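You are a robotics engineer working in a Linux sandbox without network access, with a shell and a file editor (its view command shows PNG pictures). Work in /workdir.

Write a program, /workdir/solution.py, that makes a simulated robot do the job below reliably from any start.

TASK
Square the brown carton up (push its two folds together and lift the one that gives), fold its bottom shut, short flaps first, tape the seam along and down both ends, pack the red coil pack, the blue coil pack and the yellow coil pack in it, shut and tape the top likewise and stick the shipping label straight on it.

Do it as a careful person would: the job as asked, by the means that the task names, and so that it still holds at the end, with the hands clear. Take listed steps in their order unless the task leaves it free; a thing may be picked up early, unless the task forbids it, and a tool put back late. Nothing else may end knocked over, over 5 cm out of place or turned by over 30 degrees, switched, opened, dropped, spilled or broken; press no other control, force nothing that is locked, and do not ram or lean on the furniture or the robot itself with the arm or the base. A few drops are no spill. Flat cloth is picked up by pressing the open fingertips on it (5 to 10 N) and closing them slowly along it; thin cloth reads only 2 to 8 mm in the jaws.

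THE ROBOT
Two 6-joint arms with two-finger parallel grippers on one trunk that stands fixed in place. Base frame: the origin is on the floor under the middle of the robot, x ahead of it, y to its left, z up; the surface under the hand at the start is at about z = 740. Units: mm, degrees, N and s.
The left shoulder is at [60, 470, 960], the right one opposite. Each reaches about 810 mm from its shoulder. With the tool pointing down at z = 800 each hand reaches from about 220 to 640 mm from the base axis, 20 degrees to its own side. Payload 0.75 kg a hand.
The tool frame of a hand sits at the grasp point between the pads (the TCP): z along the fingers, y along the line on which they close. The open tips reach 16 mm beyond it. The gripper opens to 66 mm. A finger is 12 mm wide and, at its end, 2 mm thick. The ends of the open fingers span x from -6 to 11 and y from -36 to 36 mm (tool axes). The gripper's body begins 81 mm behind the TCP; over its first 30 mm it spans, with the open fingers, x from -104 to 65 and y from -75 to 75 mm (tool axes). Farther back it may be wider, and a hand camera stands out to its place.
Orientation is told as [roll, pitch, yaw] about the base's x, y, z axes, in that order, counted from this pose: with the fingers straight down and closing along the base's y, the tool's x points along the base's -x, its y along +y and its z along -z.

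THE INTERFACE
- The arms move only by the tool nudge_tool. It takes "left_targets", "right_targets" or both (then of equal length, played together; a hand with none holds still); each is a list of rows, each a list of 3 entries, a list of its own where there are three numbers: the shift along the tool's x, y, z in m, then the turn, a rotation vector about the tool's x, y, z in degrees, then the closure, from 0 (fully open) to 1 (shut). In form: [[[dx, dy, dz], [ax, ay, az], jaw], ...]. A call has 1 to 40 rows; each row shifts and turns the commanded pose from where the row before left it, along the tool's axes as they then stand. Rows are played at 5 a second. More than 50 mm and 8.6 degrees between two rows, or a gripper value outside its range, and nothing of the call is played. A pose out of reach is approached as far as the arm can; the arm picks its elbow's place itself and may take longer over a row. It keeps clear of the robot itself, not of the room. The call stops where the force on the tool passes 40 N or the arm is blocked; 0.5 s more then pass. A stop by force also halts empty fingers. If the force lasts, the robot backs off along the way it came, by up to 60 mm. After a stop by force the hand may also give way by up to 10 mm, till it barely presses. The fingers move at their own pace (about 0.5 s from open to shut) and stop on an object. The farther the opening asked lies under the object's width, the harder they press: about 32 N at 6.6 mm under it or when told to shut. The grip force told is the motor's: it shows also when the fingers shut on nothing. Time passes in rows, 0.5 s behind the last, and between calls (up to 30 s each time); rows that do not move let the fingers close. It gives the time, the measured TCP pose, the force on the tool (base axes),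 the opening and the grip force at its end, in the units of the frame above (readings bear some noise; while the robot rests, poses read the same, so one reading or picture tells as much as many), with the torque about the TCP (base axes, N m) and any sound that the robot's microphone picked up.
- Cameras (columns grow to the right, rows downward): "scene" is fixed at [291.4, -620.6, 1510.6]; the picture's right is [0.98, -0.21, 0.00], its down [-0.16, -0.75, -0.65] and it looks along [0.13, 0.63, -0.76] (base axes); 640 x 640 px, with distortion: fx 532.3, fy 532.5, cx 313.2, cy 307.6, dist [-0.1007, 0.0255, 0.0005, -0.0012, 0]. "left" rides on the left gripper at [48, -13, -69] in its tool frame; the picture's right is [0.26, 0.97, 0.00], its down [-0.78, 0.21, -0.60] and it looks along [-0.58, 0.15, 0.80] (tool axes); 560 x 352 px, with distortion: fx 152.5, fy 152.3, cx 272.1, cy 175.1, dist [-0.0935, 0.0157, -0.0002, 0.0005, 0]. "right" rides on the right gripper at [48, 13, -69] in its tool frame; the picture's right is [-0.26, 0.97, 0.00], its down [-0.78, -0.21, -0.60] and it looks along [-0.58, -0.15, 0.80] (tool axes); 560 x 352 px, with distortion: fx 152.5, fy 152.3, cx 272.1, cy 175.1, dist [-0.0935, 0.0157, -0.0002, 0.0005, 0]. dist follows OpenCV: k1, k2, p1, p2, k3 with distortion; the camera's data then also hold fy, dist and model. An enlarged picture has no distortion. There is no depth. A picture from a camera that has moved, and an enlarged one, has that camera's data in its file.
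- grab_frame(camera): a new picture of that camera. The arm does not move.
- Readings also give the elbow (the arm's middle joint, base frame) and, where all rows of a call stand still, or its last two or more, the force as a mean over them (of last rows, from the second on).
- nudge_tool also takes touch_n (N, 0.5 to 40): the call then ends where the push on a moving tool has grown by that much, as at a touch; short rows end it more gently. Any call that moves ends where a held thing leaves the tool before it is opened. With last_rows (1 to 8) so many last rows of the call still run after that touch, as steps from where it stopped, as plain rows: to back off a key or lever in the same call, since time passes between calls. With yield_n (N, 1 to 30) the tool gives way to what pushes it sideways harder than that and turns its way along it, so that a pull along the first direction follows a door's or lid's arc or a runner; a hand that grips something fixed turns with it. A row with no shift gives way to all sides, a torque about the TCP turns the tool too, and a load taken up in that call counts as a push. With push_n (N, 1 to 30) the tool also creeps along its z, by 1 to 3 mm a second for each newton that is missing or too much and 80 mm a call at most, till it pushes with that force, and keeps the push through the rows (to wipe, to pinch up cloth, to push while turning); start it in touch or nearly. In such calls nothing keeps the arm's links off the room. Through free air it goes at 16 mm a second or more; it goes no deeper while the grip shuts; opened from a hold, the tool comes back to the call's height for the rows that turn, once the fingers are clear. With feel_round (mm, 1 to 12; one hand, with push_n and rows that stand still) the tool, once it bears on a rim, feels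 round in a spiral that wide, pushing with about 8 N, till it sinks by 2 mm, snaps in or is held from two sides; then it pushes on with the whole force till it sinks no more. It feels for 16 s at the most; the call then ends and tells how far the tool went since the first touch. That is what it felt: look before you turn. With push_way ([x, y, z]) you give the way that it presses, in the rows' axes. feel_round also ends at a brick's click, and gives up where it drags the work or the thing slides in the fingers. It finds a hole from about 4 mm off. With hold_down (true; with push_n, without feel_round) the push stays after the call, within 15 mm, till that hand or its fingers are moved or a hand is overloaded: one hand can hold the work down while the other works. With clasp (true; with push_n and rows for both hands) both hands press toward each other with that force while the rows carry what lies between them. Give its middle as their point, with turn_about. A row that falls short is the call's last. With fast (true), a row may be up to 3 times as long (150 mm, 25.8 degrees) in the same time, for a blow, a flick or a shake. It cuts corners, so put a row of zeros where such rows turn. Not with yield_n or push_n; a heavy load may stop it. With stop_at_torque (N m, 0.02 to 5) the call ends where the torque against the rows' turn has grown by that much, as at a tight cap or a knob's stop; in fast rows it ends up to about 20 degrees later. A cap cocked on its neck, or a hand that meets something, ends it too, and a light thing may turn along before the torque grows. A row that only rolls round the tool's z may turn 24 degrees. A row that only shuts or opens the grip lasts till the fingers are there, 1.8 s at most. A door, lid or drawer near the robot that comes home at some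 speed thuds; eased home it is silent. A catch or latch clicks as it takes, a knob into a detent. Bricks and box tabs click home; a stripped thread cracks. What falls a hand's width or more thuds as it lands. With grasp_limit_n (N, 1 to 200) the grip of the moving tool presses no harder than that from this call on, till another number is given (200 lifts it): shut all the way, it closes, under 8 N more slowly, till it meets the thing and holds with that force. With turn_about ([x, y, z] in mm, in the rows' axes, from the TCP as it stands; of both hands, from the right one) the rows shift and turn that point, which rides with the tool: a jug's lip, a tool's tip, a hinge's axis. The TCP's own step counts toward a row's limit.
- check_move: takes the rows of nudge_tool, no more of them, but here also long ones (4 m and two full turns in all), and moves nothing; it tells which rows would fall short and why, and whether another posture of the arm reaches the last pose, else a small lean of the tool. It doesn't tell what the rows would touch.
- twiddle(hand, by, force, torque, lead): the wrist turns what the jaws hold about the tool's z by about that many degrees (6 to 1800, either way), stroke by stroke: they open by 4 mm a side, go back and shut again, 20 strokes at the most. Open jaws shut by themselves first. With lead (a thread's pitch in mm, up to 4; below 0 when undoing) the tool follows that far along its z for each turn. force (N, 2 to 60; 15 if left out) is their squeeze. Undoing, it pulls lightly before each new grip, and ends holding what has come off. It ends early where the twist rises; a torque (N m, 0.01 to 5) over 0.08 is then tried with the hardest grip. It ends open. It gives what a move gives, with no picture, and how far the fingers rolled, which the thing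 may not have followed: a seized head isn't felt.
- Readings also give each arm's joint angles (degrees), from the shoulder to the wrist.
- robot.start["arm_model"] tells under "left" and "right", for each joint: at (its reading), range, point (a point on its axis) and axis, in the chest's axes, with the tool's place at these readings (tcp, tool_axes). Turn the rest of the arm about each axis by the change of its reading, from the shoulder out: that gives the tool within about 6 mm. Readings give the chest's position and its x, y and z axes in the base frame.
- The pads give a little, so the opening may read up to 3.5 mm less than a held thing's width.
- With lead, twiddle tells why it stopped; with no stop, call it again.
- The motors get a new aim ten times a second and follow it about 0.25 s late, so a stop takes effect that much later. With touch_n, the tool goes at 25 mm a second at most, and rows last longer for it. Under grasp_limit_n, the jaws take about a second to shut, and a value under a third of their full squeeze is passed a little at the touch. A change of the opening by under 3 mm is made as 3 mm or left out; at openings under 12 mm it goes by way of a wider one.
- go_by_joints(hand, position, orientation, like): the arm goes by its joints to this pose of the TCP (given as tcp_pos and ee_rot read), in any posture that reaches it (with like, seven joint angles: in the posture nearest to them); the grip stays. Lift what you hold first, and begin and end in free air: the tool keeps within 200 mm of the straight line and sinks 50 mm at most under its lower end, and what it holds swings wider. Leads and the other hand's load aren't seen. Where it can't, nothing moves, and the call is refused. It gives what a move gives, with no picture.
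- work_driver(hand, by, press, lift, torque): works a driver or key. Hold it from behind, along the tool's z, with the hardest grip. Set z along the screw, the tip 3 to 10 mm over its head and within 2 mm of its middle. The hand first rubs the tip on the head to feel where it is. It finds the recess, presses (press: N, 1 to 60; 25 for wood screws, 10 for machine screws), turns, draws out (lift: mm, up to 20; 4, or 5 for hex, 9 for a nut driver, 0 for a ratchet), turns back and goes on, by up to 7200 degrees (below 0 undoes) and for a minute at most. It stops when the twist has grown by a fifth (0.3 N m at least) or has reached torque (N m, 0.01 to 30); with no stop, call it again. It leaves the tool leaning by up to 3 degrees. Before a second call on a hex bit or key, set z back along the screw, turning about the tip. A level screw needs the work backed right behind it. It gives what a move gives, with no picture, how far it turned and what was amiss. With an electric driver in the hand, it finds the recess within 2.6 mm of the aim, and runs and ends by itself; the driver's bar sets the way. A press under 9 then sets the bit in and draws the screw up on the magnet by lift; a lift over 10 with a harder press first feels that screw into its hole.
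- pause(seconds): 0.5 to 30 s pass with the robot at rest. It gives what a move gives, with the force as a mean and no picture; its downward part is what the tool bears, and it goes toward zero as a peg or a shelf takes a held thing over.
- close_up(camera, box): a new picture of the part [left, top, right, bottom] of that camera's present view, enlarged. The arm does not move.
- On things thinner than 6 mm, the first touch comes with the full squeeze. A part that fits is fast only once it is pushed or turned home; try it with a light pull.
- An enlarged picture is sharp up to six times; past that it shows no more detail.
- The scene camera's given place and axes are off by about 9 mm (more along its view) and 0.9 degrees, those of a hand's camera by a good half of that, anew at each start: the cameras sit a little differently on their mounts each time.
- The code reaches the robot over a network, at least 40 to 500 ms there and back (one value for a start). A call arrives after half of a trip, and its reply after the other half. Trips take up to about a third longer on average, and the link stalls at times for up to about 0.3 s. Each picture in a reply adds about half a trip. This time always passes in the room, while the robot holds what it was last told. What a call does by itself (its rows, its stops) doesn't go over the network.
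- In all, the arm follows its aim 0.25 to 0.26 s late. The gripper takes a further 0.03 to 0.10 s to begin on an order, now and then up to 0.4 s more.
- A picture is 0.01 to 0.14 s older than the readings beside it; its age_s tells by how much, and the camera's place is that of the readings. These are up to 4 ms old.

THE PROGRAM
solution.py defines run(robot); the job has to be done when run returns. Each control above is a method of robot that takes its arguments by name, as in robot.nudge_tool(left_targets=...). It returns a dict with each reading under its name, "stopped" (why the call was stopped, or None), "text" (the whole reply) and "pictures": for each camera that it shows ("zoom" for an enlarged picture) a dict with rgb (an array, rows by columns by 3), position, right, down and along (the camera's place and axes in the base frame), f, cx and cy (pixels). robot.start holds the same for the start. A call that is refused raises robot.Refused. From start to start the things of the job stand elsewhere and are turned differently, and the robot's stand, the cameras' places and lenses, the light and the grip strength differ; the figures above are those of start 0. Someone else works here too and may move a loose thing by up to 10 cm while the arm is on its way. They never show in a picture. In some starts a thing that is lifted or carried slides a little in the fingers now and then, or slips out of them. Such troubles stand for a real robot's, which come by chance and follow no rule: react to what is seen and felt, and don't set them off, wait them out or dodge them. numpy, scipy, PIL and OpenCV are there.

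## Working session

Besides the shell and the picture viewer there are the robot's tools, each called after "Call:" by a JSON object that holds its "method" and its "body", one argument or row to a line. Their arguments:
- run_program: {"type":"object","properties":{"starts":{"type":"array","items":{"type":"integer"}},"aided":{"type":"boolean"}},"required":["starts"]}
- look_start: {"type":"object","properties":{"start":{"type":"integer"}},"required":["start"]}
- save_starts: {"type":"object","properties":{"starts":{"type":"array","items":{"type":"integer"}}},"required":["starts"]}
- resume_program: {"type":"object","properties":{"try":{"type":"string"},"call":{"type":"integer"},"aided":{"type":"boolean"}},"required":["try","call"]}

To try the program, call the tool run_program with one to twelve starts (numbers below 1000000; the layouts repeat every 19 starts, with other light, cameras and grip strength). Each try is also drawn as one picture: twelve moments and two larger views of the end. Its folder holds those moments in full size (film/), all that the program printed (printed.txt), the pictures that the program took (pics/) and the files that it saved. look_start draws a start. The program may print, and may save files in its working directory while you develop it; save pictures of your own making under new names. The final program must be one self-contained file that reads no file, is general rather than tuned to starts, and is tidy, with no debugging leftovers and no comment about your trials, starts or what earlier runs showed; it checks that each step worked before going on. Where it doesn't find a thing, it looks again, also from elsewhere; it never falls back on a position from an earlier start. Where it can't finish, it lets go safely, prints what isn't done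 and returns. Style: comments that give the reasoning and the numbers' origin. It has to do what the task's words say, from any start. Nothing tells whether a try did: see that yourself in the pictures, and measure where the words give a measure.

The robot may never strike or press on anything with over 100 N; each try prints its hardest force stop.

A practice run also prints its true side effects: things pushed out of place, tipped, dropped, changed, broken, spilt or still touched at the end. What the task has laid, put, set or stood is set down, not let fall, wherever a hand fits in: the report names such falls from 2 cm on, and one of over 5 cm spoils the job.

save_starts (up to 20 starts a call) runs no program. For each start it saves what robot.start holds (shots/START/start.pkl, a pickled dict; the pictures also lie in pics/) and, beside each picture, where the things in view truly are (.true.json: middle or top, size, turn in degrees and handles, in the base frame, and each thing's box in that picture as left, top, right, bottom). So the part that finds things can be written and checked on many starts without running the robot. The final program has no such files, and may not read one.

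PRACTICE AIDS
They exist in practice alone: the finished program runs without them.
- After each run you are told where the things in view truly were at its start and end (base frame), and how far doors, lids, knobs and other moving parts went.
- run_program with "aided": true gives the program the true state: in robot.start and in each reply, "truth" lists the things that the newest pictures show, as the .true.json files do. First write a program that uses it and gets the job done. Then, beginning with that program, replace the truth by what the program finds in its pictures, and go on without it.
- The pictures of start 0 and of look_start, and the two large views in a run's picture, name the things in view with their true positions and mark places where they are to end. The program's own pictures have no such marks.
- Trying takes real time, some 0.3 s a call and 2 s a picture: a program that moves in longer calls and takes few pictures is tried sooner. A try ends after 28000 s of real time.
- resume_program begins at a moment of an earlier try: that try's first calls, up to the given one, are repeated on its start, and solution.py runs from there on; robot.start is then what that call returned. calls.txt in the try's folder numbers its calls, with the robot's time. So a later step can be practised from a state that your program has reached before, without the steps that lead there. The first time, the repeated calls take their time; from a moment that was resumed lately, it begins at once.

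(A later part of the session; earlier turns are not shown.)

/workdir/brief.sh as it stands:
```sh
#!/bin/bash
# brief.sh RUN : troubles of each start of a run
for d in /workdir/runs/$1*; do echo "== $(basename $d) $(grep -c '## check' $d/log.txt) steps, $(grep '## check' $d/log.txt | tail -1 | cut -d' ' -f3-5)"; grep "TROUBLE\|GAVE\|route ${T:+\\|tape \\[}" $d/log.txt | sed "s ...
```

```bash
cd /workdir && cat parts/80_job.py
```

```text
# ----------------------------------------------------------------------------------- the job

# Each thing in the middle of the part of the table where the search for it begins, the masks that
# it is known by, and the hand on whose side it lies.
Sought = namedtuple('Sought', 'thing masks hand')
SOUGHT = {'gun': Sought(GUN.moved(400, -560, -90), gun_masks, 'right'),
          'label': Sought(LABEL.moved(600, -290, 0), label_masks, 'right'),
          **{colour: Sought(PACK.moved(390, 220, 0), partial(pack_masks, colour=colour), 'left') for colour in COLOURS},
          'tray': Sought(TRAY, tray_masks, 'left')}
TRIES = 5
FACING = range(-100, -79, 5)                   # the carton's yaws with a long wall toward the robot


class Job:
    def __init__(self, robot):
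        self.body = Body(robot)
        self.room = self.body.room
        self.things = {}
        self.handle_width = self.gun_home = None
        self.label_laid = False
        self.hold = (GUN_SWING, 0)             # how the gun last lay in the hand
        self.views = []                        # the last pictures of the carton
        self.or_else = []                      # how else it may stand, if a step was broken off

    @property
    def carton(self):
        return self.things['carton']

    def note(self, name, thing):
        self.things[name] = thing
        self.room.things[name] = thing.bulk()
        return thing

    def locate(self, name, near, span, turn, views=(), hand=None):
        """Find a thing within `span` mm and `turn` degrees of `near`: in the given views, else from above,
        else from other sides and farther round."""
        masks, hand = SOUGHT[name].masks, hand or SOUGHT[name].hand
        thing = find(near, views, masks, span, turn) if views else None
        for distance, least, side in ((280, 0, None), (300, 20, 180), (360, 20, 90), (360, 20, 270)):
            if thing is None:
                self.stand_back(OTHER[hand])
                view = self.body.look_at(hand, near.shape(), distance, range(least, 55, 15), side, self.carton.shape())
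                thing = find(near, [view], masks, span, turn)
                span, turn = max(span, 200), max(turn, 60)
        if thing is None:
            raise Trouble(f'the {name} is not to be seen')
        return self.note(name, thing)

    def calibration_views(self, hand, target):
        """Seven pictures of the target from postures that differ as much as they can."""
        body = self.body
        postures = body.viewpoints(hand, target, 340, (10, 20, 30, 40))[0]
        postures = postures[(postures[:, 4] > 0) & (np.abs(postures[:, [3, 5]]).max(1) < 125)]
        if len(postures) < 7:
            raise Trouble(f'the {hand} camera cannot get round the carton')
        chosen = [body.arms[hand].aim]
        for _ in range(7):
            gaps = np.linalg.norm((postures[:, None] - chosen) * vec(2, 2, 2, 1, 1.5, 0.7), axis=2)
            chosen.append(postures[gaps.min(1).argmax()])
        views, waiting = [], chosen[1:]
        while waiting:
            waiting.sort(key=lambda q: np.abs(q - body.arms[hand].aim).sum())
            body.travel(hand, waiting.pop(0))
            views.append(body.look(hand))
        return views

    def stand_back(self, hand):
        """Raise a hand on its own side, looking down on that side of the table."""
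        over_table = Pose(vec(400, -330 * SIDE[hand], 1060), FINGERS_DOWN)
        self.body.approach(hand, [gun_raised(self.things['gun'], 55, 120) if self.body.arms[hand].holds == 'gun' else over_table])

    def survey(self):
        """Learn the robot's errors on the flat carton, then find the other things and the free table."""
        body = self.body
        views = [body.view(camera, picture) for camera, picture in body.robot.start['pictures'].items()]
        self.stand_back('right')
        for _ in range(3):
            scores = [view.mask('card') - 2.0 * view.mask('table') for view in views]
            carton = search(Carton(420, -170, -90, wall=2), views, scores, 220, 50)[0]
            views = []
            for hand in HANDS:
                views += self.calibration_views(hand, carton.point(-120 if hand == 'left' else 40, 0, 0))
                self.stand_back(hand)
                views.append(body.look(hand))
            views.append(body.look('scene'))
            errors, carton, agreement = calibrate(views, carton)
            if np.mean(np.greater(agreement, 50)) > 0.85:
                break
            # The carton was moved meanwhile, or is not where it was thought to be.
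            views = [body.look(camera) for camera in (*HANDS, 'scene')]
        else:
            raise Trouble('the flat carton is not to be seen')
        body.adopt(errors)
        self.note('carton', carton)
        for name in ('gun', 'label', *COLOURS):
            thing, _, hand = SOUGHT[name]
            self.locate(name, thing, 240, 45, [view for view in views if view.camera in (hand, 'scene')])
        packs = np.mean([(pack.x, pack.y, pack.yaw) for pack in map(self.things.get, COLOURS)], 0)
        self.locate('tray', TRAY.moved(*packs), 60, 10, [view for view in views if view.camera != 'right'])
        self.room.map_table(views)

    def measure(self, *expected):
        """Look at the carton from above and from both ends, and take note of its place and its hinges' angles.
        Of several ways that it is expected to stand, the one counts that fits best."""
        body, expected = self.body, expected or [self.carton]
        self.room.things['carton'] = sum((carton.bulk() for carton in expected), Boxes())
        free = [hand for hand, arm in body.arms.items() if not arm.holds]
        shape, yaw = expected[0].shape(), expected[0].yaw
        for span, aside, enough in ((0, 20, 0.75), (130, -20, 0.68), (200, 50, 0.6)):
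            self.views = [body.look_at(free[-1], shape, 390, (0, 12, 24)),
                          body.look_at(free[-1], shape, 390, (35, 45, 55), yaw - aside),
                          body.look_at(free[0], shape, 390, (25, 35, 45, 55), yaw + 180 + aside)]
            fits = [find_carton(carton, self.views, self.room, reach) for carton in expected for reach in {0, span}]
            found, share = max(fits, key=lambda fit: fit[1])
            if share > enough:
                self.or_else = []
                return self.note('carton', found)
        raise Trouble('the carton does not look as it should')

    def approach(self, run, name='carton'):
        """Bring the hands to the first poses of their runs, and make sure that nobody has moved the
        thing meanwhile: then a camera would see the table where it is thought to be."""
        for hand in set(HANDS) - set(run):
            self.stand_back(hand)
        for hand, poses in run.items():
            self.body.approach(hand, poses)
        points = self.things[name].shape().samples(25)
        for view in map(self.body.look, (*run, 'scene')):
            if view.read(ndimage.binary_erosion(view.mask('table'), iterations=4), points).mean() > 0.05:
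                raise Trouble(f'the {name} has been moved')

    # ------------------------------------------------------------------------ squaring it up

    def grip_gun(self):
        """Take the lying gun's handle between the fingers."""
        body = self.body
        gun = self.locate('gun', self.things['gun'], 130, 40)
        self.approach({'right': [gun_pick(gun, 90, opening=OPEN), gun_pick(gun)]}, 'gun')
        body.go('right', gun_pick(gun, 30))
        body.go('right', gun_pick(gun), step=8, settle=1)
        self.handle_width = body.grip('right', 0)
        found = find(gun, [body.look('right')], gun_masks, 60, 10) or gun
        if not 14 < self.handle_width < 28 or np.linalg.norm(found.centre - gun.centre) > 12:
            raise Trouble("the fingers missed their place on the gun's handle")
        self.gun_home = self.gun_home or gun
        return gun

    def release_gun(self, gun):
        self.body.grip('right', 54)
        self.body.go('right', gun_pick(gun, 110))
        found = self.locate('gun', gun, 130, 40, [self.body.look('right')])
        if np.linalg.norm(found.centre - gun.centre) > 25 or abs(found.yaw - gun.yaw) > 15:
            raise Trouble('the gun does not lie where it was to')

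    def slide_gun(self, target):
        gun = self.grip_gun()
        self.body.go('right', gun_pick(target, 1), step=8, turn=3, settle=1)
        self.release_gun(target)

    def move_gun_aside(self):
        self.slide_gun(gun_berth(self.room, self.gun_home or self.things['gun'], self.carton))

    def place_flat_carton(self):
        """Push the flat carton to where both hands have room to square it and to take it up."""
        def runs(carton):
            return [*squaring_runs(carton), clasp_runs(opened(carton), BOTTOM_UP, 0)]

        body = self.body
        target = best_stand(stands(self.room, self.carton, FACING, runs), self.carton)
        for slack in range(3, 11):
            here, there = (room_for(self.room, runs(carton), HERE)[0] for carton in (self.carton, target))
            run, after = best_push(self.room, self.carton, target)
            if here > min(there, 15) - slack or run is None:
                return
            (hand, (_, beside, *pushing, above)), = run.items()
            self.approach(run)
            body.go(hand, shifted(beside, Z * 5), step=10)
            # The rim is 4 to 8 mm high; the fingers stay just off the table, to which they would stick.
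            fix = body.feel_down({hand: beside})[hand] + Z * 1.5
            body.go(hand, *(shifted(pose, fix) for pose in (beside, *pushing)), step=5)
            body.go(hand, above)
            self.measure(after)

    def square(self):
        """Push the folds together till the right one gives, and swing it up and well past the right angle."""
        if self.carton.wall < 8:
            self.place_flat_carton()
        body, carton, start = self.body, self.carton, self.carton.wall
        if 79 < start < 100:
            return
        self.approach(squaring_runs(carton)[0])
        beside = {'left': fold_stop(carton, 10), 'right': fold_lifter(carton, start, 10)}
        body.move({hand: [shifted(pose, Z * 5)] for hand, pose in beside.items()}, step=10)
        # The folds are only a few mm high, and fingertips that press on the table stick to it.
        fix = {'right': np.zeros(3), **body.feel_down(beside if start < 8 else {'left': beside['left']})}

        def at_folds(left, right):
            return {'left': [shifted(pose, fix['left']) for pose in left], 'right': [shifted(pose, fix['right']) for pose in right]}

        body.move(at_folds([fold_stop(carton, 10, 1), fold_stop(carton, 3, 1), fold_stop(carton, -10, -1)],
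                           [fold_lifter(carton, start, gap, up) for gap, up in ((10, 1), (3, 1), (-3, -0.5))]), step=3, settle=2)
        # The hands were sent 10 and 3 mm into their folds, and are held back by as much between them.
        found = {'left': body.left.offset @ carton.along + 10, 'right': body.right.offset @ carton.along - 3}
        if abs(found['left'] - found['right']) > 8:
            raise Trouble('the fingers are not on the folds')
        fix = {hand: fix[hand] + carton.along * found[hand] for hand in HANDS}
        # (angle to reach, N toward the hinge, N round it). Pressing toward the hinge keeps the fingers in the
        # fold and the carton on the table; the left hand leans away from its wall, and leaves before it is met.
        for end, inward, onward in ((12, 16, 0), (30, 10, 0), (50, 8, 0), (72, 8, 0), (90, 6, 0), (110, 5, 0), (126, 4, 3), (OVERBENT, 3, 5)):
            if end > start:
                # A stretched arm's friction reads as up to 20 N more, so the left hand eases off short of the 40 N stop.
                fix['left'] -= carton.along * 0.7 * max(body.left.force - 28, 0)
                walls = np.linspace(start, end, 6)[1:]
                spoke = about(2, carton.yaw) @ about(1, -walls[2])
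                body.right.push = (spoke @ vec(-inward, 0, onward), TIP_EDGE)
                if end == 90:
                    body.go('left', fold_stop(carton, 25, 30, 30), fold_stop(carton, 145, 190, 30))
                stops = [fold_stop(carton, -8, -1) if end < 50 else fold_stop(carton, -4, 0, np.interp(wall, [30, 50], [16, 30])) for wall in walls]
                paths = at_folds(stops, [fold_lifter(carton, wall) for wall in walls])
                body.move(paths if end < 90 else {'right': paths['right']}, step=6)
                if body.right.offset @ spoke[:, 0] < -9:
                    raise Trouble('the fingers slipped off the fold')
                start = end
        body.pause(10)                         # the creases take a few seconds to set
        body.relax()
        body.go('right', *(shifted(fold_lifter(carton, wall), fix['right']) for wall in range(130, 84, -5)), step=8)
        body.shift('right', carton.along * 90 + Z * 20)
        if not 79 < self.measure(opened(carton)).wall < 100:
            raise Trouble('the carton is not square')

    def tumble(self, tumble, after):
        """Give the carton a quarter turn in the air, and set it down as `after`."""
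        body, before = self.body, self.carton
        coming, leaving = clasp_runs(before, tumble, 0), clasp_runs(after, tumble, 1)
        self.approach({hand: coming[hand] + leaving[hand][::-1] for hand in HANDS})
        start, end = before.centre, after.centre
        for gap, step in ((14, 12), (0, 8)):
            body.move(both(clasp, (tumble, start, before.yaw, 0, gap)), step=step)
        # The carton's weight twists it between the fingertips, and the joints' friction may take 5 N off their squeeze.
        body.press_together((before.yaw + after.yaw) / 2, 14 if tumble is BOTTOM_UP else 12, 1.1)
        body.move(both(clasp, (tumble, start, before.yaw)), settle=4)
        if abs((body.right.offset - body.left.offset) @ before.along) > 12:
            raise Trouble('the fingers are not on the end walls')
        self.or_else = [after]
        # At 915 the flaps' tips swing clear of the table.
        way = [(at_height(start, max(start[2] + 30, 880)), before.yaw, 0)]
        way += [(at_height(start + (end - start) * t, 915 if t < 1 else max(end[2] + 30, 860)), before.yaw + (after.yaw - before.yaw) * t, t)
                for t in np.linspace(0, 1, 7)[1:]]
        body.move(both(clasp, *((tumble, *stage) for stage in way)), step=10, turn=4)
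        body.move(both(clasp, (tumble, end + Z * 10, after.yaw, 1)), step=6)
        # The table's push would add to the squeeze, and with a stretched arm's friction trip the 40 N stop.
        body.press_together(after.yaw, 7)
        body.move(both(clasp, (tumble, end - Z * 2, after.yaw, 1)), step=3, settle=1)
        body.relax()
        body.move(both(clasp, (tumble, end, after.yaw, 1, 12), (tumble, end + Z * 70, after.yaw, 1, 25)), step=8)
        self.measure(after)

    def stand_bottom_up(self):
        def runs(carton):
< truncated lines 260-400 >
...ng down in the fingers. It stops at about 53 degrees from the level,
        so tilting the hand adds to the swing."""
        body, gun = self.body, self.grip_gun()
        del self.room.things['gun']
        body.right.holds, body.right.load = 'gun', (GUN_WEIGHT / 2, FINGERTIP)
        body.go('right', *(gun_raised(gun, angle) for angle in (15, 30, 45)), step=12)
        body.right.load = (GUN_WEIGHT, Z * 110)
        tilt = 0
        for _ in range(4):
            body.go('right', gun_raised(gun, 50, 80, tilt), step=15, turn=3, settle=3)
            missing = GUN_SWING - self.weigh_gun()[0]
            if missing < 3:
                break
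            tilt = min(tilt + missing, 45)
        body.go('right', gun_raised(gun, 50, 80))

    def put_gun(self):
        """Stand the gun on its nose and lay it down about that, where it lay."""
        body, gun = self.body, self.things['gun']
        tilt = max(self.weigh_gun()[0] - 55, 0)
        body.approach('right', [gun_raised(gun, 55, 70), gun_raised(gun, 55, 0, tilt), gun_pick(gun)])
        body.go('right', gun_raised(gun, 55, 15, tilt), step=12)
        body.right.load = (GUN_WEIGHT / 2, FINGERTIP)
        body.go('right', *(gun_raised(gun, angle, 0, tilt * angle / 55) for angle in (55, 45, 35, 25, 15, 6)), step=8)
        body.right.unload()
        body.go('right', gun_pick(gun), step=5, settle=2)
        self.note('gun', gun)
        self.release_gun(gun)

    def tape(self):
        """Run the gun up the right end, along the seam and down the left end, and cut. The left hand holds
        the flaps shut until the tape does, and then the carton."""
        body, carton = self.body, self.carton
        self.approach(taping_runs(carton)[0])
        roller = Roller(body, carton, self.weigh_gun(), self.handle_width)
        body.go('left', flap_holder(carton, 40), step=6)
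        for up, force in ((3, 4), (0, 8)):
            body.left.push = (-Z * force, FINGERTIP)
            body.go('left', flap_holder(carton, up), step=6, settle=2)
        if abs(body.left.offset[2]) > 14:
            raise Trouble('the fingers do not hold the flaps shut')
        roller.climb()
        roller.go(-50, ON_TOP, -18, (2, 7), 2, trim=Y)
        body.left.push = NO_FORCE
        body.shift('left', Z * 15, step=5)
        body.shift('left', Z * 25 + carton.across * 40 - carton.along * 20)
        self.note('carton', replace(carton, flaps=SHUT))
        body.approach('left', taping_runs(carton)[1]['left'])
        body.go('left', carton_holder(carton, 0), step=8)
        body.left.push = (-Z * 7, FINGERTIP)
        body.shift('left', 0, settle=3)
        roller.finish()
        body.relax()
        body.shift('left', Z * 80 + Y * 40)
        body.go('right', roller.pose(ON_WALL + 37, -5, -35), roller.pose(ON_WALL + 30, 50, -15), roller.pose(0, 82, -20), step=20)

    def looks_sealed(self):
        """Untaped flaps spring up to 45 degrees. The right end is turned away, and needs a look from close by."""
        carton = self.carton
        if min(carton.flaps[2:]) < 62:
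            return False
        tail = block(*carton.point(END, 0, TOP - 20), (10, 10, 10))
        return is_taped(carton, [*self.views, self.body.look_at('right', tail, 220, (50, 60), carton.yaw)])

    def seal(self):
        if self.looks_sealed():
            return self.note('carton', replace(self.carton, flaps=SHUT))
        self.bring(range(-55, -14, 5), taping_runs, [('right', gun_cargo(gun_in_hand(GUN_SWING)))])
        self.take_gun()
        self.tape()
        self.put_gun()
        self.measure()
        if not self.looks_sealed():
            raise Trouble('the tape does not cover the seam and both ends')
        self.note('carton', replace(self.carton, flaps=SHUT))

    def return_gun(self):
        """Slide the gun back to where it was found, with the carton clear of that place and of the way to the label."""
        to_label = swept_by('right', peeling_run(self.things['label'])[:3:2], UPRIGHT + TOP + 15)
        self.bring(range(-100, -29, 10), labelling_runs, avoid=self.gun_home.bulk() + to_label)
        self.slide_gun(self.gun_home)

    # ------------------------------------------------------------------------------- packing

    def lay_on_side(self):
        """The first of two quarter turns from bottom up to top up."""
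        def runs(carton):
            return [clasp_runs(carton, BACK_DOWN, 1), clasp_runs(carton, TOP_UP, 0)]

        if not self.carton.lying:
            self.bring(FACING, lambda carton: [clasp_runs(carton, BACK_DOWN, 0)])
            lying = Carton(0, 0, 0, flaps=SHUT)
            self.tumble(BACK_DOWN, best_stand(stands(self.room, lying, (-90, -80), runs), self.carton))

    def stand_upright(self):
        """The second: to a place that leaves room to hand the packs over."""
        def runs(carton):
            return [clasp_runs(carton, TOP_UP, 1), *packing_runs(carton)]

        if not self.carton.lying:
            return
        upright = Carton(0, 0, 0, lying=False, other_flaps=SHUT)
        candidates = stands(self.room, upright, (-90, -80), runs)
        options = [best_stand(candidates, upright.moved(380, y, -90), 0.1) for y in (-160, -220, -280)]
        self.tumble(TOP_UP, max(options, key=lambda carton: min(relay_spot(self.room.supposing('carton', carton))[0], 10)))

    def pack_hold(self, hand, colour):
        """How the pack lies in the fingers, provided that it would go into the carton so."""
        hold = find_held_pack(self.body.look(hand), colour)
        if hold is None or (np.abs(hold - PACK_HOLD) > vec(13, 16, 10)).any():
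            raise Trouble(f'the {colour} pack is not in the fingers as it should be')
        return hold

    def take_pack(self, hand, colour):
        body, arm = self.body, self.body.arms[hand]
        pack = self.locate(colour, self.things[colour], 130, 40, hand=hand)
        self.approach(packing_run(hand, pack.centre, pack.axes, 70), colour)
        # The open fingers have only 6 mm to spare on each side, hence a second look from close by.
        pack = find(pack, [body.look(hand)], SOUGHT[colour].masks, 8, 6) or pack
        body.go(hand, pack_grip(pack.centre, pack.axes, 35), step=10, settle=1)
        body.go(hand, shifted(pack_grip(pack.centre, pack.axes), -at_height(arm.offset, 0)), step=8, settle=1)
        if not 46 < body.grip(hand, 0) < 60:
            raise Trouble(f'the fingers missed the {colour} pack')
        held = pack_in_hand(*self.pack_hold(hand, colour))
        del self.room.things[colour]
        arm.holds, arm.load, arm.cargo = colour, (PACK_WEIGHT, held.p), cargo_balls(PACK.body.placed(held.p, held.R), 27)
        body.go(hand, pack_grip(pack.centre, pack.axes, 70), step=15)

    def set_pack_down(self, hand, centre, axes, height, hold):
        """Lower the held pack till it stands, and let go."""
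        body, arm = self.body, self.body.arms[hand]
        above, near, down = (pack_grip(centre, axes, up, hold=hold) for up in (height, 20, -3))
        body.go(hand, near, step=12, settle=1)
        lack = -at_height(arm.offset, 0)
        body.go(hand, shifted(down, lack), step=6, settle=2)
        if arm.offset[2] > 16 or arm.width < 40:
            raise Trouble('a pack has not gone down')
        arm.unload()
        body.grip(hand, OPEN)
        body.go(hand, above, step=15)

    def park_pack(self, hand):
        """Set the held pack down where both hands reach it."""
        colour, spot = self.body.arms[hand].holds, relay_spot(self.room)[1]
        hold = find_held_pack(self.body.look(hand), colour)
        hold = PACK_HOLD if hold is None else hold
        self.body.approach(hand, [pack_grip(spot.centre, spot.axes, up, hold=hold) for up in (70, 0)])
        self.set_pack_down(hand, spot.centre, spot.axes, 70, hold)
        self.note(colour, spot)

    def pack(self, colour):
        """The left hand alone reaches the tray and the right alone the carton's floor, so the pack goes by way of the table."""
        if colour not in self.room.things:
            return
        pack = self.things[colour]
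        self.bring(FACING, packing_runs, avoid=relay_spot(self.room)[1].bulk(), enough=0)
        if room_for(self.room, [packing_run('right', pack.centre, pack.axes, 70)], HERE, but=(colour, 'tray'))[0] < 0:
            self.take_pack('left', colour)
            self.park_pack('left')
        self.take_pack('right', colour)
        slot = pack_slot(self.carton, SLOTS[colour])
        self.approach({'right': [pack_grip(*slot, up) for up in (170, 60, 0)]})
        # The pack may have sunk in the fingers. Only that is allowed for, since the flaps leave the hand no choice of place.
        sunk = (self.pack_hold('right', colour) - PACK_HOLD) * Y
        self.set_pack_down('right', *slot, 170, PACK_HOLD + np.maximum(sunk, 0))
        self.measure()

    # ----------------------------------------------------------------------------- labelling

    def take_label(self):
        """Pinch the end that overhangs the feeder, and peel the label up and back off its backing."""
        body = self.body
        label = self.locate('label', self.things['label'], 130, 40)
        _, before, astride, *peeling = run = peeling_run(label)
        self.approach({'right': run}, 'label')
        body.go('right', before, step=10, settle=1)
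        body.go('right', shifted(astride, -body.right.offset), step=5, settle=1)
        body.grip('right', 0)
        body.go('right', *peeling, step=5, settle=1)
        view = body.look('right')
        if view.read(view.light > BRIGHT, label.shape().samples(15)).mean() > 0.5:
            raise Trouble('the label is still on its feeder')
        body.right.holds, body.right.cargo = 'label', cargo_balls(block(0, -20, 65, (LABEL_WIDTH, 60, 100)))

    def lay_label(self, place):
        """The label hangs from the fingers. Its far end is touched down first, and the rest laid round that."""
        body = self.body
        body.go('right', label_grip(place, -3, 100, 40, 0), step=10, settle=2)
        at = partial(label_grip, place.moved(*(place.centre - body.right.offset)[:2], place.yaw), pitch=40)
        body.go('right', *(at(LABEL_LENGTH / 2 - math.sqrt(98 ** 2 - up ** 2), up, opening=0) for up in (75, 55, 30, 4)), step=4, settle=1)
        body.right.unload()
        self.label_laid = True
        body.go('right', at(-41, 6, opening=8), settle=3)
        body.pause(2)
        # The glue clings to the lower finger, so that is eased out. With the label loose the controller
        # can be very slow, and it breaks off a call that takes too long.
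        body.rows_a_call = 6
        for along in range(-44, -70, -3):
            body.go('right', at(along, 6, opening=8))
        body.go('right', at(-90, 7, opening=8), at(-100, 50, opening=8), step=10)

    def press_label(self):
        """Smooth the label down with both fingertips, along its middle and along its edges."""
        body, label = self.body, label_place(self.carton)
        for opening in (16, 54):
            wiper = partial(label_wiper, label, opening=opening)
            body.approach('right', [wiper(45, 40), wiper(-48, 0)])
            body.go('right', wiper(45, 4), step=8)
            body.right.push = (-Z * 4.5, TIP_EDGE)
            body.go('right', wiper(45, 0), settle=4)
            body.go('right', wiper(-48, 0), step=5, settle=2)
            body.relax()
            body.go('right', wiper(-48, 15), step=3)
            body.go('right', wiper(-48, 45))

    def stick_label(self):
        if not self.label_laid:
            if not self.body.right.holds:
                self.take_label()
            self.approach(labelling_runs(self.carton)[0])
            self.lay_label(label_place(self.carton))
        self.press_label()
        label = label_place(self.measure())
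        found = find(label, self.views, partial(label_masks, z=label.z), 40, 20)
        self.label_laid = found is not None
        if found is None or abs(found.yaw - label.yaw) > 5:
            raise Trouble('the label is not seen straight on the carton')

    # ------------------------------------------------------------------------- the whole job

    def withdraw(self):
        for hand in HANDS:
            self.stand_back(hand)

    def recover(self):
        """After a step has gone wrong: get the hands free, see how the carton stands, and put the gun or a pack down."""
        body = self.body
        body.relax()
        for hand, arm in body.arms.items():
            if arm.holds not in (None, 'label') and arm.width < 10:
                # It has slipped out, so it is to be sought below the hand.
                self.note(arm.holds, self.things[arm.holds].moved(*arm.tip[:2], self.things[arm.holds].yaw))
                arm.unload()
            with contextlib.suppress(Trouble):
                body.back_off(hand)
        self.withdraw()
        if 'carton' in self.things:
            self.measure(self.carton, *self.or_else)
        for hand, arm in body.arms.items():
            if arm.holds == 'gun':
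                self.put_gun()
            elif arm.holds in COLOURS:
                self.park_pack(hand)

    def attempt(self, what, step):
        """Each step begins from what is seen, so it can be begun again."""
        for again in range(TRIES):
            try:
                if again:
                    self.recover()
                step()
                return True
            except Trouble as trouble:
                print(f'{what}: {trouble}')
        return False

    def give_up(self):
        with contextlib.suppress(Trouble):
            self.recover()
            if self.body.right.holds == 'label':
                self.body.approach('right', [label_grip(self.things['label'], along, up, 40, 0) for along, up in ((-3, 130), (-41, 4))])
                self.lay_label(self.things['label'])
            self.withdraw()

    def steps(self):
        def shutting(end):
            return [(f"fold the {end}'s short flaps", self.crease), (f"fold the {end}'s long flaps", self.fold),
                    (f'tape the {end}', self.seal)]

        return [('find the things', self.survey), ('move the gun aside', self.move_gun_aside), ('square the carton up', self.square),
                ('stand it bottom up', self.stand_bottom_up), *shutting('bottom'),
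                ('lay it on its side', self.lay_on_side), ('stand it upright', self.stand_upright),
                *((f'pack the {colour} pack', partial(self.pack, colour)) for colour in COLOURS), *shutting('top'),
                ('put the gun back', self.return_gun), ('stick the label on', self.stick_label), ('take the hands away', self.withdraw)]


def run(robot):
    job = Job(robot)
    steps = job.steps()
    for done, (what, step) in enumerate(steps):
        if not job.attempt(what, step):
            job.give_up()
            print('Not done:', '; '.join(what for what, _ in steps[done:]))
            return
    print('The carton is packed, taped and labelled.')
```

```bash
cd /workdir && sed -n 258,402p parts/80_job.py
```

```text
    def stand_bottom_up(self):
        def runs(carton):
            return [clasp_runs(carton, BOTTOM_UP, 1), *sleeve_runs(carton)]

        if self.carton.lying:
            standing = Carton(0, 0, 0, lying=False, wall=self.carton.wall)
            self.tumble(BOTTOM_UP, best_stand(stands(self.room, standing, (-90, -80), runs), self.carton))

    # ------------------------------------------------------------------------ shutting an end

    def true_up(self, stand, wall):
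        """Clasp the open sleeve, shear it to the angle `wall`, and carry it to the stand."""
        body, carton, stand = self.body, self.carton, replace(stand, wall=wall)
        self.approach(both(sleeve_clasp, (carton, 22, 50), (carton,), (stand,), (stand, 22, 50)))
        body.move(both(sleeve_clasp, (carton, 14)), step=12)
        body.move(both(sleeve_clasp, (carton,)), step=8)
        body.press_together(carton.yaw, 11, 1.1)
        body.move(both(sleeve_clasp, (carton,)), settle=4)
        body.move(both(sleeve_clasp, (carton, 0, 8), (stand, 0, 8), (stand, 0, -3)), step=6, turn=2, settle=3)
        body.relax()
        body.move(both(sleeve_clasp, (stand, 12), (stand, 22, 50)), step=8)
        self.measure(replace(stand, wall=90))

    def set_for_folding(self):
        """Have the carton stand where there is room to fold it. While both ends are open it shears, and more
        than 2.5 degrees out of square the short flaps would catch on the long ones."""
        if self.carton.other_flaps == SHUT:
            return self.bring(FACING, folding_runs)
        wall = 90
        for slack in (4, 6, 8, 10, 12):
            stand, skew = self.carton, self.carton.wall - 90
            if room_for(self.room, folding_runs(stand), HERE)[0] < 8 - slack:
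                stand = best_stand(stands(self.room, stand, FACING, sleeve_runs), stand, 0.1)
            elif abs(skew) < 2.5:
                return self.carton
            # The walls spring back a little, so what one squeeze lacked is added to the next.
            wall -= skew * (0.25 if wall == 90 else 0.8)
            self.true_up(stand, wall)
        raise Trouble('the carton does not stay square')

    def crease(self):
        """Bend both short flaps in as far as they go, and hold them there. They spring back to about 72 degrees."""
        body, carton = self.body, self.set_for_folding()
        self.approach(folding_runs(carton)[0])
        body.move(both(short_flap, (carton, 0, 8)), step=15)
        for start, end, force in ((0, 50, 2), (50, 95, 2.5), (95, 120, 4)):
            for hand, arm in body.arms.items():
                arm.push = ((-SIDE[hand] * carton.along * cos(end) - Z * sin(end)) * force, FINGERTIP)
            body.move(both(short_flap, *((carton, angle) for angle in np.linspace(start, end, 4))), step=8, settle=1)
        body.pause(8)
        body.relax()
        body.move(both(short_flap, *((carton, angle, 8) for angle in np.linspace(120, 36, 5))), step=12)
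        body.move({hand: [shifted(arm.goal, Z * 50 + SIDE[hand] * carton.along * 60)] for hand, arm in body.arms.items()})
        if min(self.measure(replace(carton, flaps=(72, 72, 0, 0))).flaps[:2]) < 58:
            raise Trouble('a short flap is not creased')

    def pinch_flap(self, hand, angle):
        body = self.body
        body.go(hand, long_flap(hand, self.carton, angle, 0, 50), step=12)
        if body.grip(hand, 0) < 1.2:
            raise Trouble('the fingers missed a long flap')

    def bend_flap(self, hand, start, end, force):
        arm = self.body.arms[hand]
        arm.push = (-Z * force, FINGERTIP)
        angles = np.linspace(start, end, int(abs(end - start)) // 7 + 2)
        self.body.go(hand, *(long_flap(hand, self.carton, angle) for angle in angles), step=6, turn=3)
        if arm.width < 1.2 or np.linalg.norm(arm.offset) > 22:
            raise Trouble('a long flap does not follow the fingers')

    def fold(self):
        """Fold the long flaps over the short ones. Those stand up far enough to jam them, so the right
        hand holds them down until the far flap has them covered."""
        body, carton = self.body, self.set_for_folding()
        near, far = np.clip(carton.flaps[2:], 0, 50)
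        _, wedging, pinching = folding_runs(carton)
        if far < 20:
            self.approach({**wedging, 'left': pinching['left']})
            body.go('right', wedge(carton, 12, 50), step=15)
            body.grip('right', OPEN)
            body.right.push = (-Z * 2, FINGERTIP)
            body.go('right', wedge(carton, -18), step=4, settle=2)
        else:
            self.approach({'left': [long_flap('left', carton, far, 60, 50), *pinching['left']]})
        self.pinch_flap('left', far)
        self.bend_flap('left', far, 60, 3)
        if far < 20:
            body.right.push = NO_FORCE
            body.go('right', wedge(carton, -18, 40), wedge(carton, 100, 40), step=15)
        self.bend_flap('left', 60, CREASED, 3)
        body.approach('right', [long_flap('right', carton, near, 60, 50), *pinching['right']])
        self.pinch_flap('right', near)
        self.bend_flap('right', near, 52, 3)
        self.bend_flap('left', CREASED, 48, 1)    # out of the way of the right hand's lower finger
        self.bend_flap('right', 52, CREASED, 4)
        body.pause(6)
        body.relax()
        for state in ((50, 0, 0), (46, 0, 25), (46, 60, 25)):
            body.move(both(long_flap, (carton, *state)), step=10, settle=1)
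        if min(self.measure(replace(carton, flaps=LOOSE)).flaps[2:]) < 20:
            raise Trouble('a long flap is not creased')

    def slide(self, *stops):
        """Slide the standing carton through the stops between the hands. They are slippery, so it follows
        only along its length or turning on the spot."""
        body, way = self.body, [self.carton]
        for stop in stops:
            begin, end = ((carton.x, carton.y, carton.yaw) for carton in (way[-1], stop))
            way += [stop.moved(*place) for place in np.linspace(begin, end, int(abs(end[2] - begin[2])) // 15 + 2)[1:]]
        self.approach({hand: squeeze_runs(way[0])[hand] + [squeeze(hand, carton) for carton in way] for hand in HANDS})
        body.move(both(squeeze, (way[0], 15)))
        body.move(both(squeeze, (way[0],)), step=8)
        for before, after in itertools.pairwise(way):
            body.press_together((before.yaw + after.yaw) / 2, 6)
            body.move(both(squeeze, (after,)), step=10, turn=4, settle=3 * (before is way[0]))
        body.relax()
        body.move(both(squeeze, (way[-1], 15), (way[-1], 20, 60)))
        self.measure(way[-1])

    def bring(self, yaws, runs_for, cargo=(), avoid=Boxes(), enough=10):
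        """Slide the carton to where there is room for runs_for(carton), unless it stands there."""
        for slack in (3, 6, 9):
            here = min(room_for(self.room, runs_for(self.carton), HERE, cargo), room_for_carton(self.room, self.carton, HERE, avoid))[0]
            there, stops = (here, ()) if here > enough else best_slide(self.room, self.carton, yaws, runs_for, cargo, avoid)
            if here > there - slack:
                break
            self.slide(*stops)
        return self.carton

    # -------------------------------------------------------------------------------- taping

    def weigh_gun(self):
        """See how the gun lies in the hand, and have the arm allow for it. Returns its swing and slide."""
        arm = self.body.right
        self.hold = find_held_gun(self.body.look('right')) or self.hold
        if arm.width < 10:
            raise Trouble('the gun is not in the hand')
        held = gun_in_hand(*self.hold)
        arm.load, arm.cargo = (GUN_WEIGHT, held.p + held.R @ GUN_BALANCE), gun_cargo(held)
        return self.hold

    def take_gun(self):
        """Lift the gun and let it swing down in the fingers. It stops at about 53 degrees from the level,
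        so tilting the hand adds to the swing."""
        body, gun = self.body, self.grip_gun()
```

```bash
cd /workdir && W=220 ./brief.sh 110
```

```text
== 110_start2014 16 steps, s16 call 822
[502] TROUBLE pack the yellow pack: the yellow pack is not in the fingers as it should be ['pack2208', 'take_pack2172', 'pack_hold2159']
[658] TROUBLE tape the top: stopped in row 3 (right hand):  at 40 N  ['seal2116', 'bring2033', 'slide2021', 'move1052', 'play1034', 'call1001']
[830] TROUBLE stick the label on: stopped in row 3 (right hand):  at 40 N  ['stick_label2267', 'take_label2224', 'go1055', 'move1052', 'play1034', 'call1001']
[853] TROUBLE stick the label on: stopped in row 3 (right hand):  at 40 N  ['stick_label2267', 'take_label2224', 'go1055', 'move1052', 'play1034', 'call1001']
[878] TROUBLE stick the label on: stopped in row 3 (right hand):  at 41 N  ['stick_label2267', 'take_label2224', 'go1055', 'move1052', 'play1034', 'call1001']
[903] TROUBLE stick the label on: stopped in row 4 (right hand):  at 40 N  ['stick_label2267', 'take_label2224', 'go1055', 'move1052', 'play1034', 'call1001']
[928] TROUBLE stick the label on: stopped in row 3 (right hand):  at 40 N  ['stick_label2267', 'take_label2224', 'go1055', 'move1052', 'play1034', 'call1001']
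GAVE UP stick the label on
== 110_start2015 18 steps, s18 call 760
[201] TROUBLE tape the bottom: stopped in row 6 (right hand): the held thing left the tool ['seal2117', 'take_gun2054', 'go1055', 'move1052', 'play1034', 'call1001']
== 110_start2016 18 steps, s18 call 792
[155] TROUBLE fold the bottom's short flaps: a short flap is not creased ['crease1961']
== 110_start2017 10 steps, s10 call 437
[454] TROUBLE pack the blue pack: stopped in row 7 (left hand):  at 41 N  ['pack2207', 'park_pack2196', 'set_pack_down2183', 'go1055', 'move1052', 'play1034', 'call1001']
GAVE UP pack the blue pack
== 110_start2018 18 steps, s18 call 877
== 110_start2019 18 steps, s18 call 854
[574] TROUBLE tape the top: the fingers missed their place on the gun's handle ['seal2117', 'take_gun2051', 'grip_gun1793']
[619] TROUBLE tape the top: the right arm cannot follow its path ['seal2118', 'tape2090', 'climb1621', 'press1611', 'go1602', 'go1055', 'move1049']
[753] TROUBLE put the gun back: the fingers missed their place on the gun's handle ['return_gun2129', 'slide_gun1805', 'grip_gun1793']
== 110_start2020 11 steps, s11 call 439
[470] TROUBLE pack the yellow pack: the yellow pack is not in the fingers as it should be ['pack2208', 'take_pack2172', 'pack_hold2159']
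[512] TROUBLE pack the yellow pack: the yellow pack is not in the fingers as it should be ['pack2208', 'take_pack2172', 'pack_hold2159']
[537] TROUBLE pack the yellow pack: the yellow pack is not in the fingers as it should be ['pack2208', 'take_pack2172', 'pack_hold2159']
[562] TROUBLE pack the yellow pack: the yellow pack is not in the fingers as it should be ['pack2208', 'take_pack2172', 'pack_hold2159']
[587] TROUBLE pack the yellow pack: the yellow pack is not in the fingers as it should be ['pack2208', 'take_pack2172', 'pack_hold2159']
GAVE UP pack the yellow pack
== 110_start2021 18 steps, s18 call 851
== 110_start2023 10 steps, s10 call 414
[451] TROUBLE pack the blue pack: the blue pack is not in the fingers as it should be ['pack2212', 'pack_hold2159']
  route right [22.  2. 88.  0. 90. 22.] {} 36
  route right [ 70.  43.  69. -27.  55.  69.] {'carton': (16, 12), 'all': (16, 12)} 36
  route right [22.  2. 88.  0. 90. 22.] {} 36
  route right [ 70.  44.  67. -27.  56.  67.] {'carton': (11, 12), 'all': (11, 12)} 36
  route right [22.  2. 88.  0. 90. 22.] {} 36
  route right [ 70.  43.  68. -27.  56.  68.] {'carton': (14, 12), 'all': (14, 12)} 36
  route right [22.  2. 88.  0. 90. 22.] {} 36
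  route right [ 70.  44.  67. -27.  56.  67.] {'carton': (11, 12), 'all': (11, 12)} 36
GAVE UP pack the blue pack
  route right [22.  2. 88.  0. 90. 22.] {} 36
  route right [ 70.  44.  67. -27.  56.  67.] {'carton': (11, 12), 'all': (11, 12)} 36
== 110_start2028 18 steps, s18 call 853
[128] TROUBLE square the carton up: stopped in row 4 (left hand):  at 40 N  ['square1869', 'move1052', 'play1034', 'call1001']
== 110_start2029 18 steps, s18 call 775
== 110_start2030 18 steps, s18 call 782
```

```bash
cd /workdir && cat parts/60_motion.py
```

```text
# ------------------------------------------------------------------------------------ moving

# The joints are springs with friction, so each aim is led by what the joint will lag: its load over its
# stiffness (N m per radian), and its friction (degrees) in the way it last moved. The robot carries
# only 71 % of its own weight by itself, and the shoulder's friction grows with its load.
STIFFNESS = vec(200, 80, 155, 46, 107, 22)
FRICTION = vec(0.13, 0.3, 0.45, 0.2, 0.25, 0.2)
FRICTION_BY_LOAD = vec(0, 0.12, 0, 0, 0, 0)
UNCARRIED = 0.29
ROW_SHIFT, ROW_TURN, ROWS = 48, 8.4, 40        # just under what a row and a call of nudge_tool may hold
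CLEAR_FIELD = 10                               # a hand camera sees freely to 20 degrees either side of this angle to the tool's z
NO_FORCE = (np.zeros(3), FINGERTIP)


class Stopped(Trouble):
    """The robot ended a move early."""


class Arm:
    """One arm's aim. Postures are those of a flawless arm, poses true ones; `joints` and `read` are readings.

    `holds` names what it carries, `load` is that thing's (weight, centre in tool axes) and `cargo` its
    balls. `push` is the (force, point in tool axes) with which the arm is to press on the work.
    """

    def __init__(self, hand, reply):
        self.hand = hand
        self.errors = np.zeros(12)
        self.aim = np.delete(reply[f'{hand}_joint angles'], 2)
        self.lead = np.zeros(6)
        self.opening = OPEN
        self.push, self.pushing = NO_FORCE, np.zeros(3)
        self.command = None
        self.unload()
        self.take(reply)

    def unload(self):
        self.holds, self.load, self.cargo = None, (0, FINGERTIP), np.zeros((0, 4))

    def take(self, reply):
        R = Rotation.from_euler('xyz', reply[f'{self.hand}_ee_rot'], degrees=True).as_matrix() @ FINGERS_DOWN
        self.read = Pose(vec(*reply[f'{self.hand}_tcp_pos']), R)
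        self.width, self.force = reply[f'{self.hand}_gripper_width'], np.linalg.norm(reply[f'{self.hand}_ft_force'])
        self.joints = nearest_posture(self.hand, *self.read[:2], np.delete(reply[f'{self.hand}_joint angles'], 2))

    @property
    def goal(self):
        return Pose(*forward(self.hand, self.aim)[:2], self.opening)

    @property
    def pose(self):
        return true_pose(self.hand, self.joints, self.errors)

    @property
    def tip(self):
        pose = self.pose
        return pose.p + pose.R @ FINGERTIP

    @property
    def offset(self):
        """How far the fingertips are from their goal: what they touch is not quite where it was thought."""
        goal = self.goal
        return self.tip - goal.p - goal.R @ FINGERTIP

    def aim_where_it_is(self):
        self.aim, self.lead = nearest_posture(self.hand, *self.pose[:2], self.joints), np.zeros(6)
        self.push, self.pushing = NO_FORCE, np.zeros(3)

    def balls(self, opening=None):
        return np.vstack([hand_balls(self.hand, self.width if opening is None else opening), self.cargo])

    def aim_at(self, posture):
        """Take a new aim; returns the pose to tell the robot so that the arm gets there."""
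        self.lead = np.clip(self.lead + (posture - self.aim) / 0.25, -1, 1)
        self.aim = posture
        chain = forward(self.hand, posture)
        own = own_weight_torques(self.hand, chain)
        extra = (joint_torques(self.hand, chain, chain.p + chain.R @ self.load[1], Z * self.load[0])
                 + joint_torques(self.hand, chain, chain.p + chain.R @ self.push[1], self.pushing))
        lag = self.lead * (FRICTION + FRICTION_BY_LOAD * np.abs(own + extra)) + np.degrees((UNCARRIED * own + extra) / STIFFNESS)
        return Pose(*forward(self.hand, joints_for(self.hand, posture, self.errors) + lag)[:2], self.opening)


class Body:
    """The robot: its two arms, its cameras and its ears."""

    def __init__(self, robot):
        self.robot = robot
        pictures = robot.start['pictures']
        self.arms = {hand: Arm(hand, robot.start) for hand in HANDS}
        self.left, self.right = self.arms.values()
        self.errors = np.zeros(len(ERROR_SPREAD))
        self.casts = {camera: colour_cast(picture['rgb']) for camera, picture in pictures.items()}
        self.mounts = {}
        for hand, arm in self.arms.items():
            camera = camera_pose(pictures[hand])
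            self.mounts[hand] = Pose(arm.read.R.T @ (camera.p - arm.read.p), arm.read.R.T @ camera.R)
        self.room = Room(pictures['scene']['position'])
        self.heard = []
        self.rows_a_call = ROWS

    def adopt(self, errors):
        self.errors = errors
        for hand, arm in self.arms.items():
            arm.errors = errors[ARM_ERRORS[hand]]
            arm.aim_where_it_is()

    def view(self, camera, picture):
        mount, joints = camera_pose(picture), None
        if camera in HANDS:
            pose, mount = mount, self.mounts[camera]
            R = pose.R @ mount.R.T
            joints = nearest_posture(camera, pose.p - R @ mount.p, R, self.arms[camera].joints)
        return View(camera, picture, mount, joints, self.casts[camera]).place(self.errors)

    def look(self, camera):
        return self.view(camera, self.robot.grab_frame(camera=camera)['pictures'][camera])

    def call(self, control, moving=(), **arguments):
        try:
            reply = getattr(self.robot, control)(**arguments)
        except self.robot.Refused as refusal:
            reply = {'stopped': f'refused: {refusal}'}
        else:
            for arm in self.arms.values():
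                arm.take(reply)
            self.heard += [sound.strip() for line in reply['text'].splitlines() if line.startswith('heard:')
                           for sound in line[6:].split(',')]
        if reply['stopped'] or 'out of reach' in reply['text']:
            for arm in moving:
                # The robot now holds the arm where it is, so its command is known but for the joints' friction.
                arm.aim_where_it_is()
                arm.command = arm.aim_at(arm.aim)
            raise Stopped(reply['stopped'] or 'a pose was out of reach')

    def pause(self, seconds):
        self.call('pause', seconds=seconds)

    def swing(self, arm, posture):
        """Go by the joints. This alone passes a straight wrist, and it makes the commanded pose known."""
        told = arm.aim_at(posture)
        self.call('go_by_joints', [arm], hand=arm.hand, position=told.p.tolist(),
                  orientation=Rotation.from_matrix(told.R @ FINGERS_DOWN).as_euler('xyz', degrees=True).tolist(),
                  like=np.insert(joints_for(arm.hand, posture, arm.errors), 2, 0).tolist())
        arm.command = told

    def play(self, tracks):
        """Take the arms through equally long lists of (posture, opening), a row or more for each."""
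        for arm in tracks:
            if arm.command is None:
                self.swing(arm, arm.aim)
        rows = {arm: [] for arm in tracks}
        count = len(next(iter(tracks.values())))
        for i, entries in enumerate(zip(*tracks.values())):
            told = {}
            for arm, (posture, arm.opening) in zip(tracks, entries):
                # A change of push is spread over the first five rows.
                arm.pushing = arm.pushing + (arm.push[0] - arm.pushing) / max(min(count, 5) - i, 1)
                told[arm] = arm.aim_at(posture)
            parts = max(rows_between(arm.command, pose, ROW_SHIFT, ROW_TURN) for arm, pose in told.items())
            for arm, pose in told.items():
                steps = [between(arm.command, pose, t) for t in np.linspace(0, 1, parts + 1)]
                rows[arm] += [[(a.R.T @ (b.p - a.p) / 1000).tolist(), turn_of(a.R.T @ b.R).tolist(), 1 - arm.opening / OPEN]
                              for a, b in zip(steps, steps[1:])]
                arm.command = pose
        for first in range(0, len(rows[arm]), self.rows_a_call):
            self.call('nudge_tool', tracks, **{f'{arm.hand}_targets': rows[arm][first:first + self.rows_a_call] for arm in tracks})

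    def move(self, paths, step=25, turn=5.5, settle=0):
        """Straight moves of one or both hands through lists of poses, by `step` mm and `turn` degrees a row."""
        arms = [self.arms[hand] for hand in paths]
        tracks = {arm: [(arm.aim, arm.opening)] for arm in arms}
        previous = [arm.goal for arm in arms]
        for poses in zip(*paths.values()):
            parts = max(rows_between(a, b, step, turn) for a, b in zip(previous, poses))
            for track, arm, a, b in zip(tracks.values(), arms, previous, poses):
                opening = track[-1][1] if b.opening is None else float(b.opening)
                for t in np.linspace(0, 1, parts + 1)[1:]:
                    posture = nearest_posture(arm.hand, *between(a, b, t)[:2], track[-1][0])
                    if np.abs(posture - track[-1][0]).max() > 70 or posture[2] < ELBOW_OFFSET + 8 \
                            or (np.clip(posture, *JOINT_RANGE) != posture).any():
                        raise Trouble(f'the {arm.hand} arm cannot follow its path')
                    track.append((posture, opening))
            previous = poses
        self.play({arm: track[1:] + track[-1:] * settle for arm, track in tracks.items()})

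    def go(self, hand, *poses, **pace):
        self.move({hand: poses}, **pace)

    def shift(self, hand, by, **pace):
        self.go(hand, shifted(self.arms[hand].goal, by), **pace)

    def grip(self, hand, opening):
        """Open or shut the fingers; with their delay they need four rows. Returns the width they reach."""
        self.go(hand, self.arms[hand].goal._replace(opening=opening), settle=3)
        return self.arms[hand].width

    def feel_down(self, poses):
        """Lower hands through their poses, 2 mm at a time, till something stops them. Returns how far from the poses that was."""
        found = {}
        for up in range(3, -12, -2):
            heights = {hand: self.arms[hand].tip[2] for hand in poses if hand not in found}
            self.move({hand: [shifted(poses[hand], Z * up)] for hand in heights}, settle=1)
            for hand, height in heights.items():
                arm = self.arms[hand]
                if height - arm.tip[2] < 0.7 and arm.offset[2] > 1.8:
                    found[hand] = Z * (up + arm.offset[2])
            if len(found) == len(poses):
                return found
        raise Trouble('the fingers do not find the table')

    def press_together(self, yaw, force, lift=0):
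        """Have the hands press toward each other along a carton at this yaw, and upward, from their next move on."""
        for hand, arm in self.arms.items():
            arm.push = (-SIDE[hand] * heading(yaw) * force + Z * lift, FINGERTIP)

    def relax(self):
        """Have both hands stop pressing with their next move."""
        self.left.push = self.right.push = NO_FORCE

    def distance_for(self, hand, but=()):
        """Distance from the room and from the other arm, as a function of points."""
        other = self.arms[OTHER[hand]]
        centres, radii = arm_balls(other.hand, other.aim, other.balls())

        def distance(points):
            apart = np.sqrt(np.maximum((points ** 2).sum(-1)[..., None] - 2 * points @ centres.T + (centres ** 2).sum(1), 0))
            return np.minimum(self.room.distance(points, but), (apart - radii).min(-1))
        return distance

    def travel(self, hand, posture, opening=None):
        """A free move, round whatever is in the way; what is carried tilts by some 25 degrees at most.
        The fingers take their opening on the way."""
        arm = self.arms[hand]
        opening = arm.opening if opening is None else float(opening)
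        route = find_route(hand, arm.aim, posture, arm.balls(max(opening, arm.width)), self.distance_for(hand),
                           0.45 if arm.holds else 2)
        track = []
        for a, b in zip(route, route[1:]):
            postures = np.linspace(a, b, int(np.abs((b - a) * vec(1.3, 1.3, 1.3, 1, 1, 1)).sum() / 11) + 2)
            if a[4] * b[4] < 0:
                enter, leave = np.clip((np.sign(a[4]) * vec(20, -20) - a[4]) / (b[4] - a[4]), 0, 1)
                track += [(q, opening) for q in np.linspace(a, a + (b - a) * enter, int(len(postures) * enter) + 2)]
                self.play({arm: track})
                self.swing(arm, a + (b - a) * leave)
                track, postures = [], np.linspace(arm.aim, b, int(len(postures) * (1 - leave)) + 2)
            track += [(q, opening) for q in postures[1:]]
        self.play({arm: track + track[-1:]})

    def back_off(self, hand):
        """Let go of a flap or a handle, and draw the hand out of the work. What it carries is lifted straight up."""
        arm = self.arms[hand]
        points, radii = arm_balls(hand, arm.aim, arm.balls())
        if (self.distance_for(hand)(points) - radii).min() < CLEARANCE:
            if not arm.holds:
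                self.grip(hand, min(arm.width + 24, OPEN))
                self.shift(hand, Z * 10 - arm.goal.R[:, 2] * 45, step=10)
            self.shift(hand, Z * 70, step=15)
        arm.command = None

    def approach(self, hand, poses):
        """Travel to the first of the poses, in the posture that suits all of them."""
        postures, room = room_along(hand, *stacked(poses))
        best = np.argmax(np.minimum(room, 15) - np.abs(postures[:, 0] - self.arms[hand].aim).sum(1) / 60)
        if room[best] < -20:
            raise Trouble(f'the {hand} arm does not reach the work')
        self.travel(hand, postures[best, 0], poses[0].opening)

    def viewpoints(self, hand, target, distance, slants):
        """Postures, clear of everything, from which the hand's camera sees the target past the fingers;
        `slants` are degrees from straight down. Also the cameras' bearings."""
        grid = vec(*itertools.product(range(0, 360, 20), slants, range(0, 360, 30)))
        R = about(2, grid[:, 0]) @ about(1, grid[:, 1]) @ about(2, grid[:, 2]) @ FINGERS_DOWN
        camera = target - R[..., 2] * distance
        R = R @ about(1, CLEAR_FIELD)
        postures = inverse(hand, camera - R @ self.mounts[hand].p, R).reshape(-1, 6)
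        bearings = np.tile(grid[:, 0], 2)
        usable = (room_in_joints(postures) > 8) & (np.abs(postures[:, 4]) > 25)
        postures, bearings = postures[usable], bearings[usable]
        points, radii = arm_balls(hand, postures, self.arms[hand].balls(OPEN))
        clear = (self.distance_for(hand)(points) - radii).min(1) > CLEARANCE + 5
        return postures[clear], bearings[clear]

    def look_at(self, hand, shape, distance, slants, side=None, past=Boxes()):
        """A picture of the shape from a handy viewpoint that shows most of it `past` another, if may be from the bearing `side`."""
        points = shape.samples(60)
        for slants in (slants, range(0, 70, 11)):
            postures, bearings = self.viewpoints(hand, points.mean(0), distance, slants)
            if len(postures):
                break
        else:
            raise Trouble(f'the {hand} camera has no place to look from')
        tool = forward(hand, postures)
        rays = unit(points - (tool.p + tool.R @ self.mounts[hand].p)[:, None])
        seen = rays @ tool.R
        shown = np.abs(np.degrees(np.arctan2(-seen[..., 0], seen[..., 2])) - CLEAR_FIELD) < 20
        shown &= past.miss(np.tile(points, (len(rays), 1)), rays.reshape(-1, 3)).reshape(shown.shape) > 30
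        effort = np.abs(postures - self.arms[hand].aim).sum(1) / 10 - 100 * shown.mean(1)
        if side is not None:
            effort += np.abs(wrapped(bearings - side))
        self.travel(hand, postures[effort.argmin()])
        return self.look(hand)


def rows_between(a, b, step, turn):
    return max(1, math.ceil(max(np.linalg.norm(b.p - a.p) / step, np.linalg.norm(turn_of(a.R.T @ b.R)) / turn) - 1e-6))


def stacked(poses):
    return np.array([pose.p for pose in poses]), np.array([pose.R for pose in poses])
```

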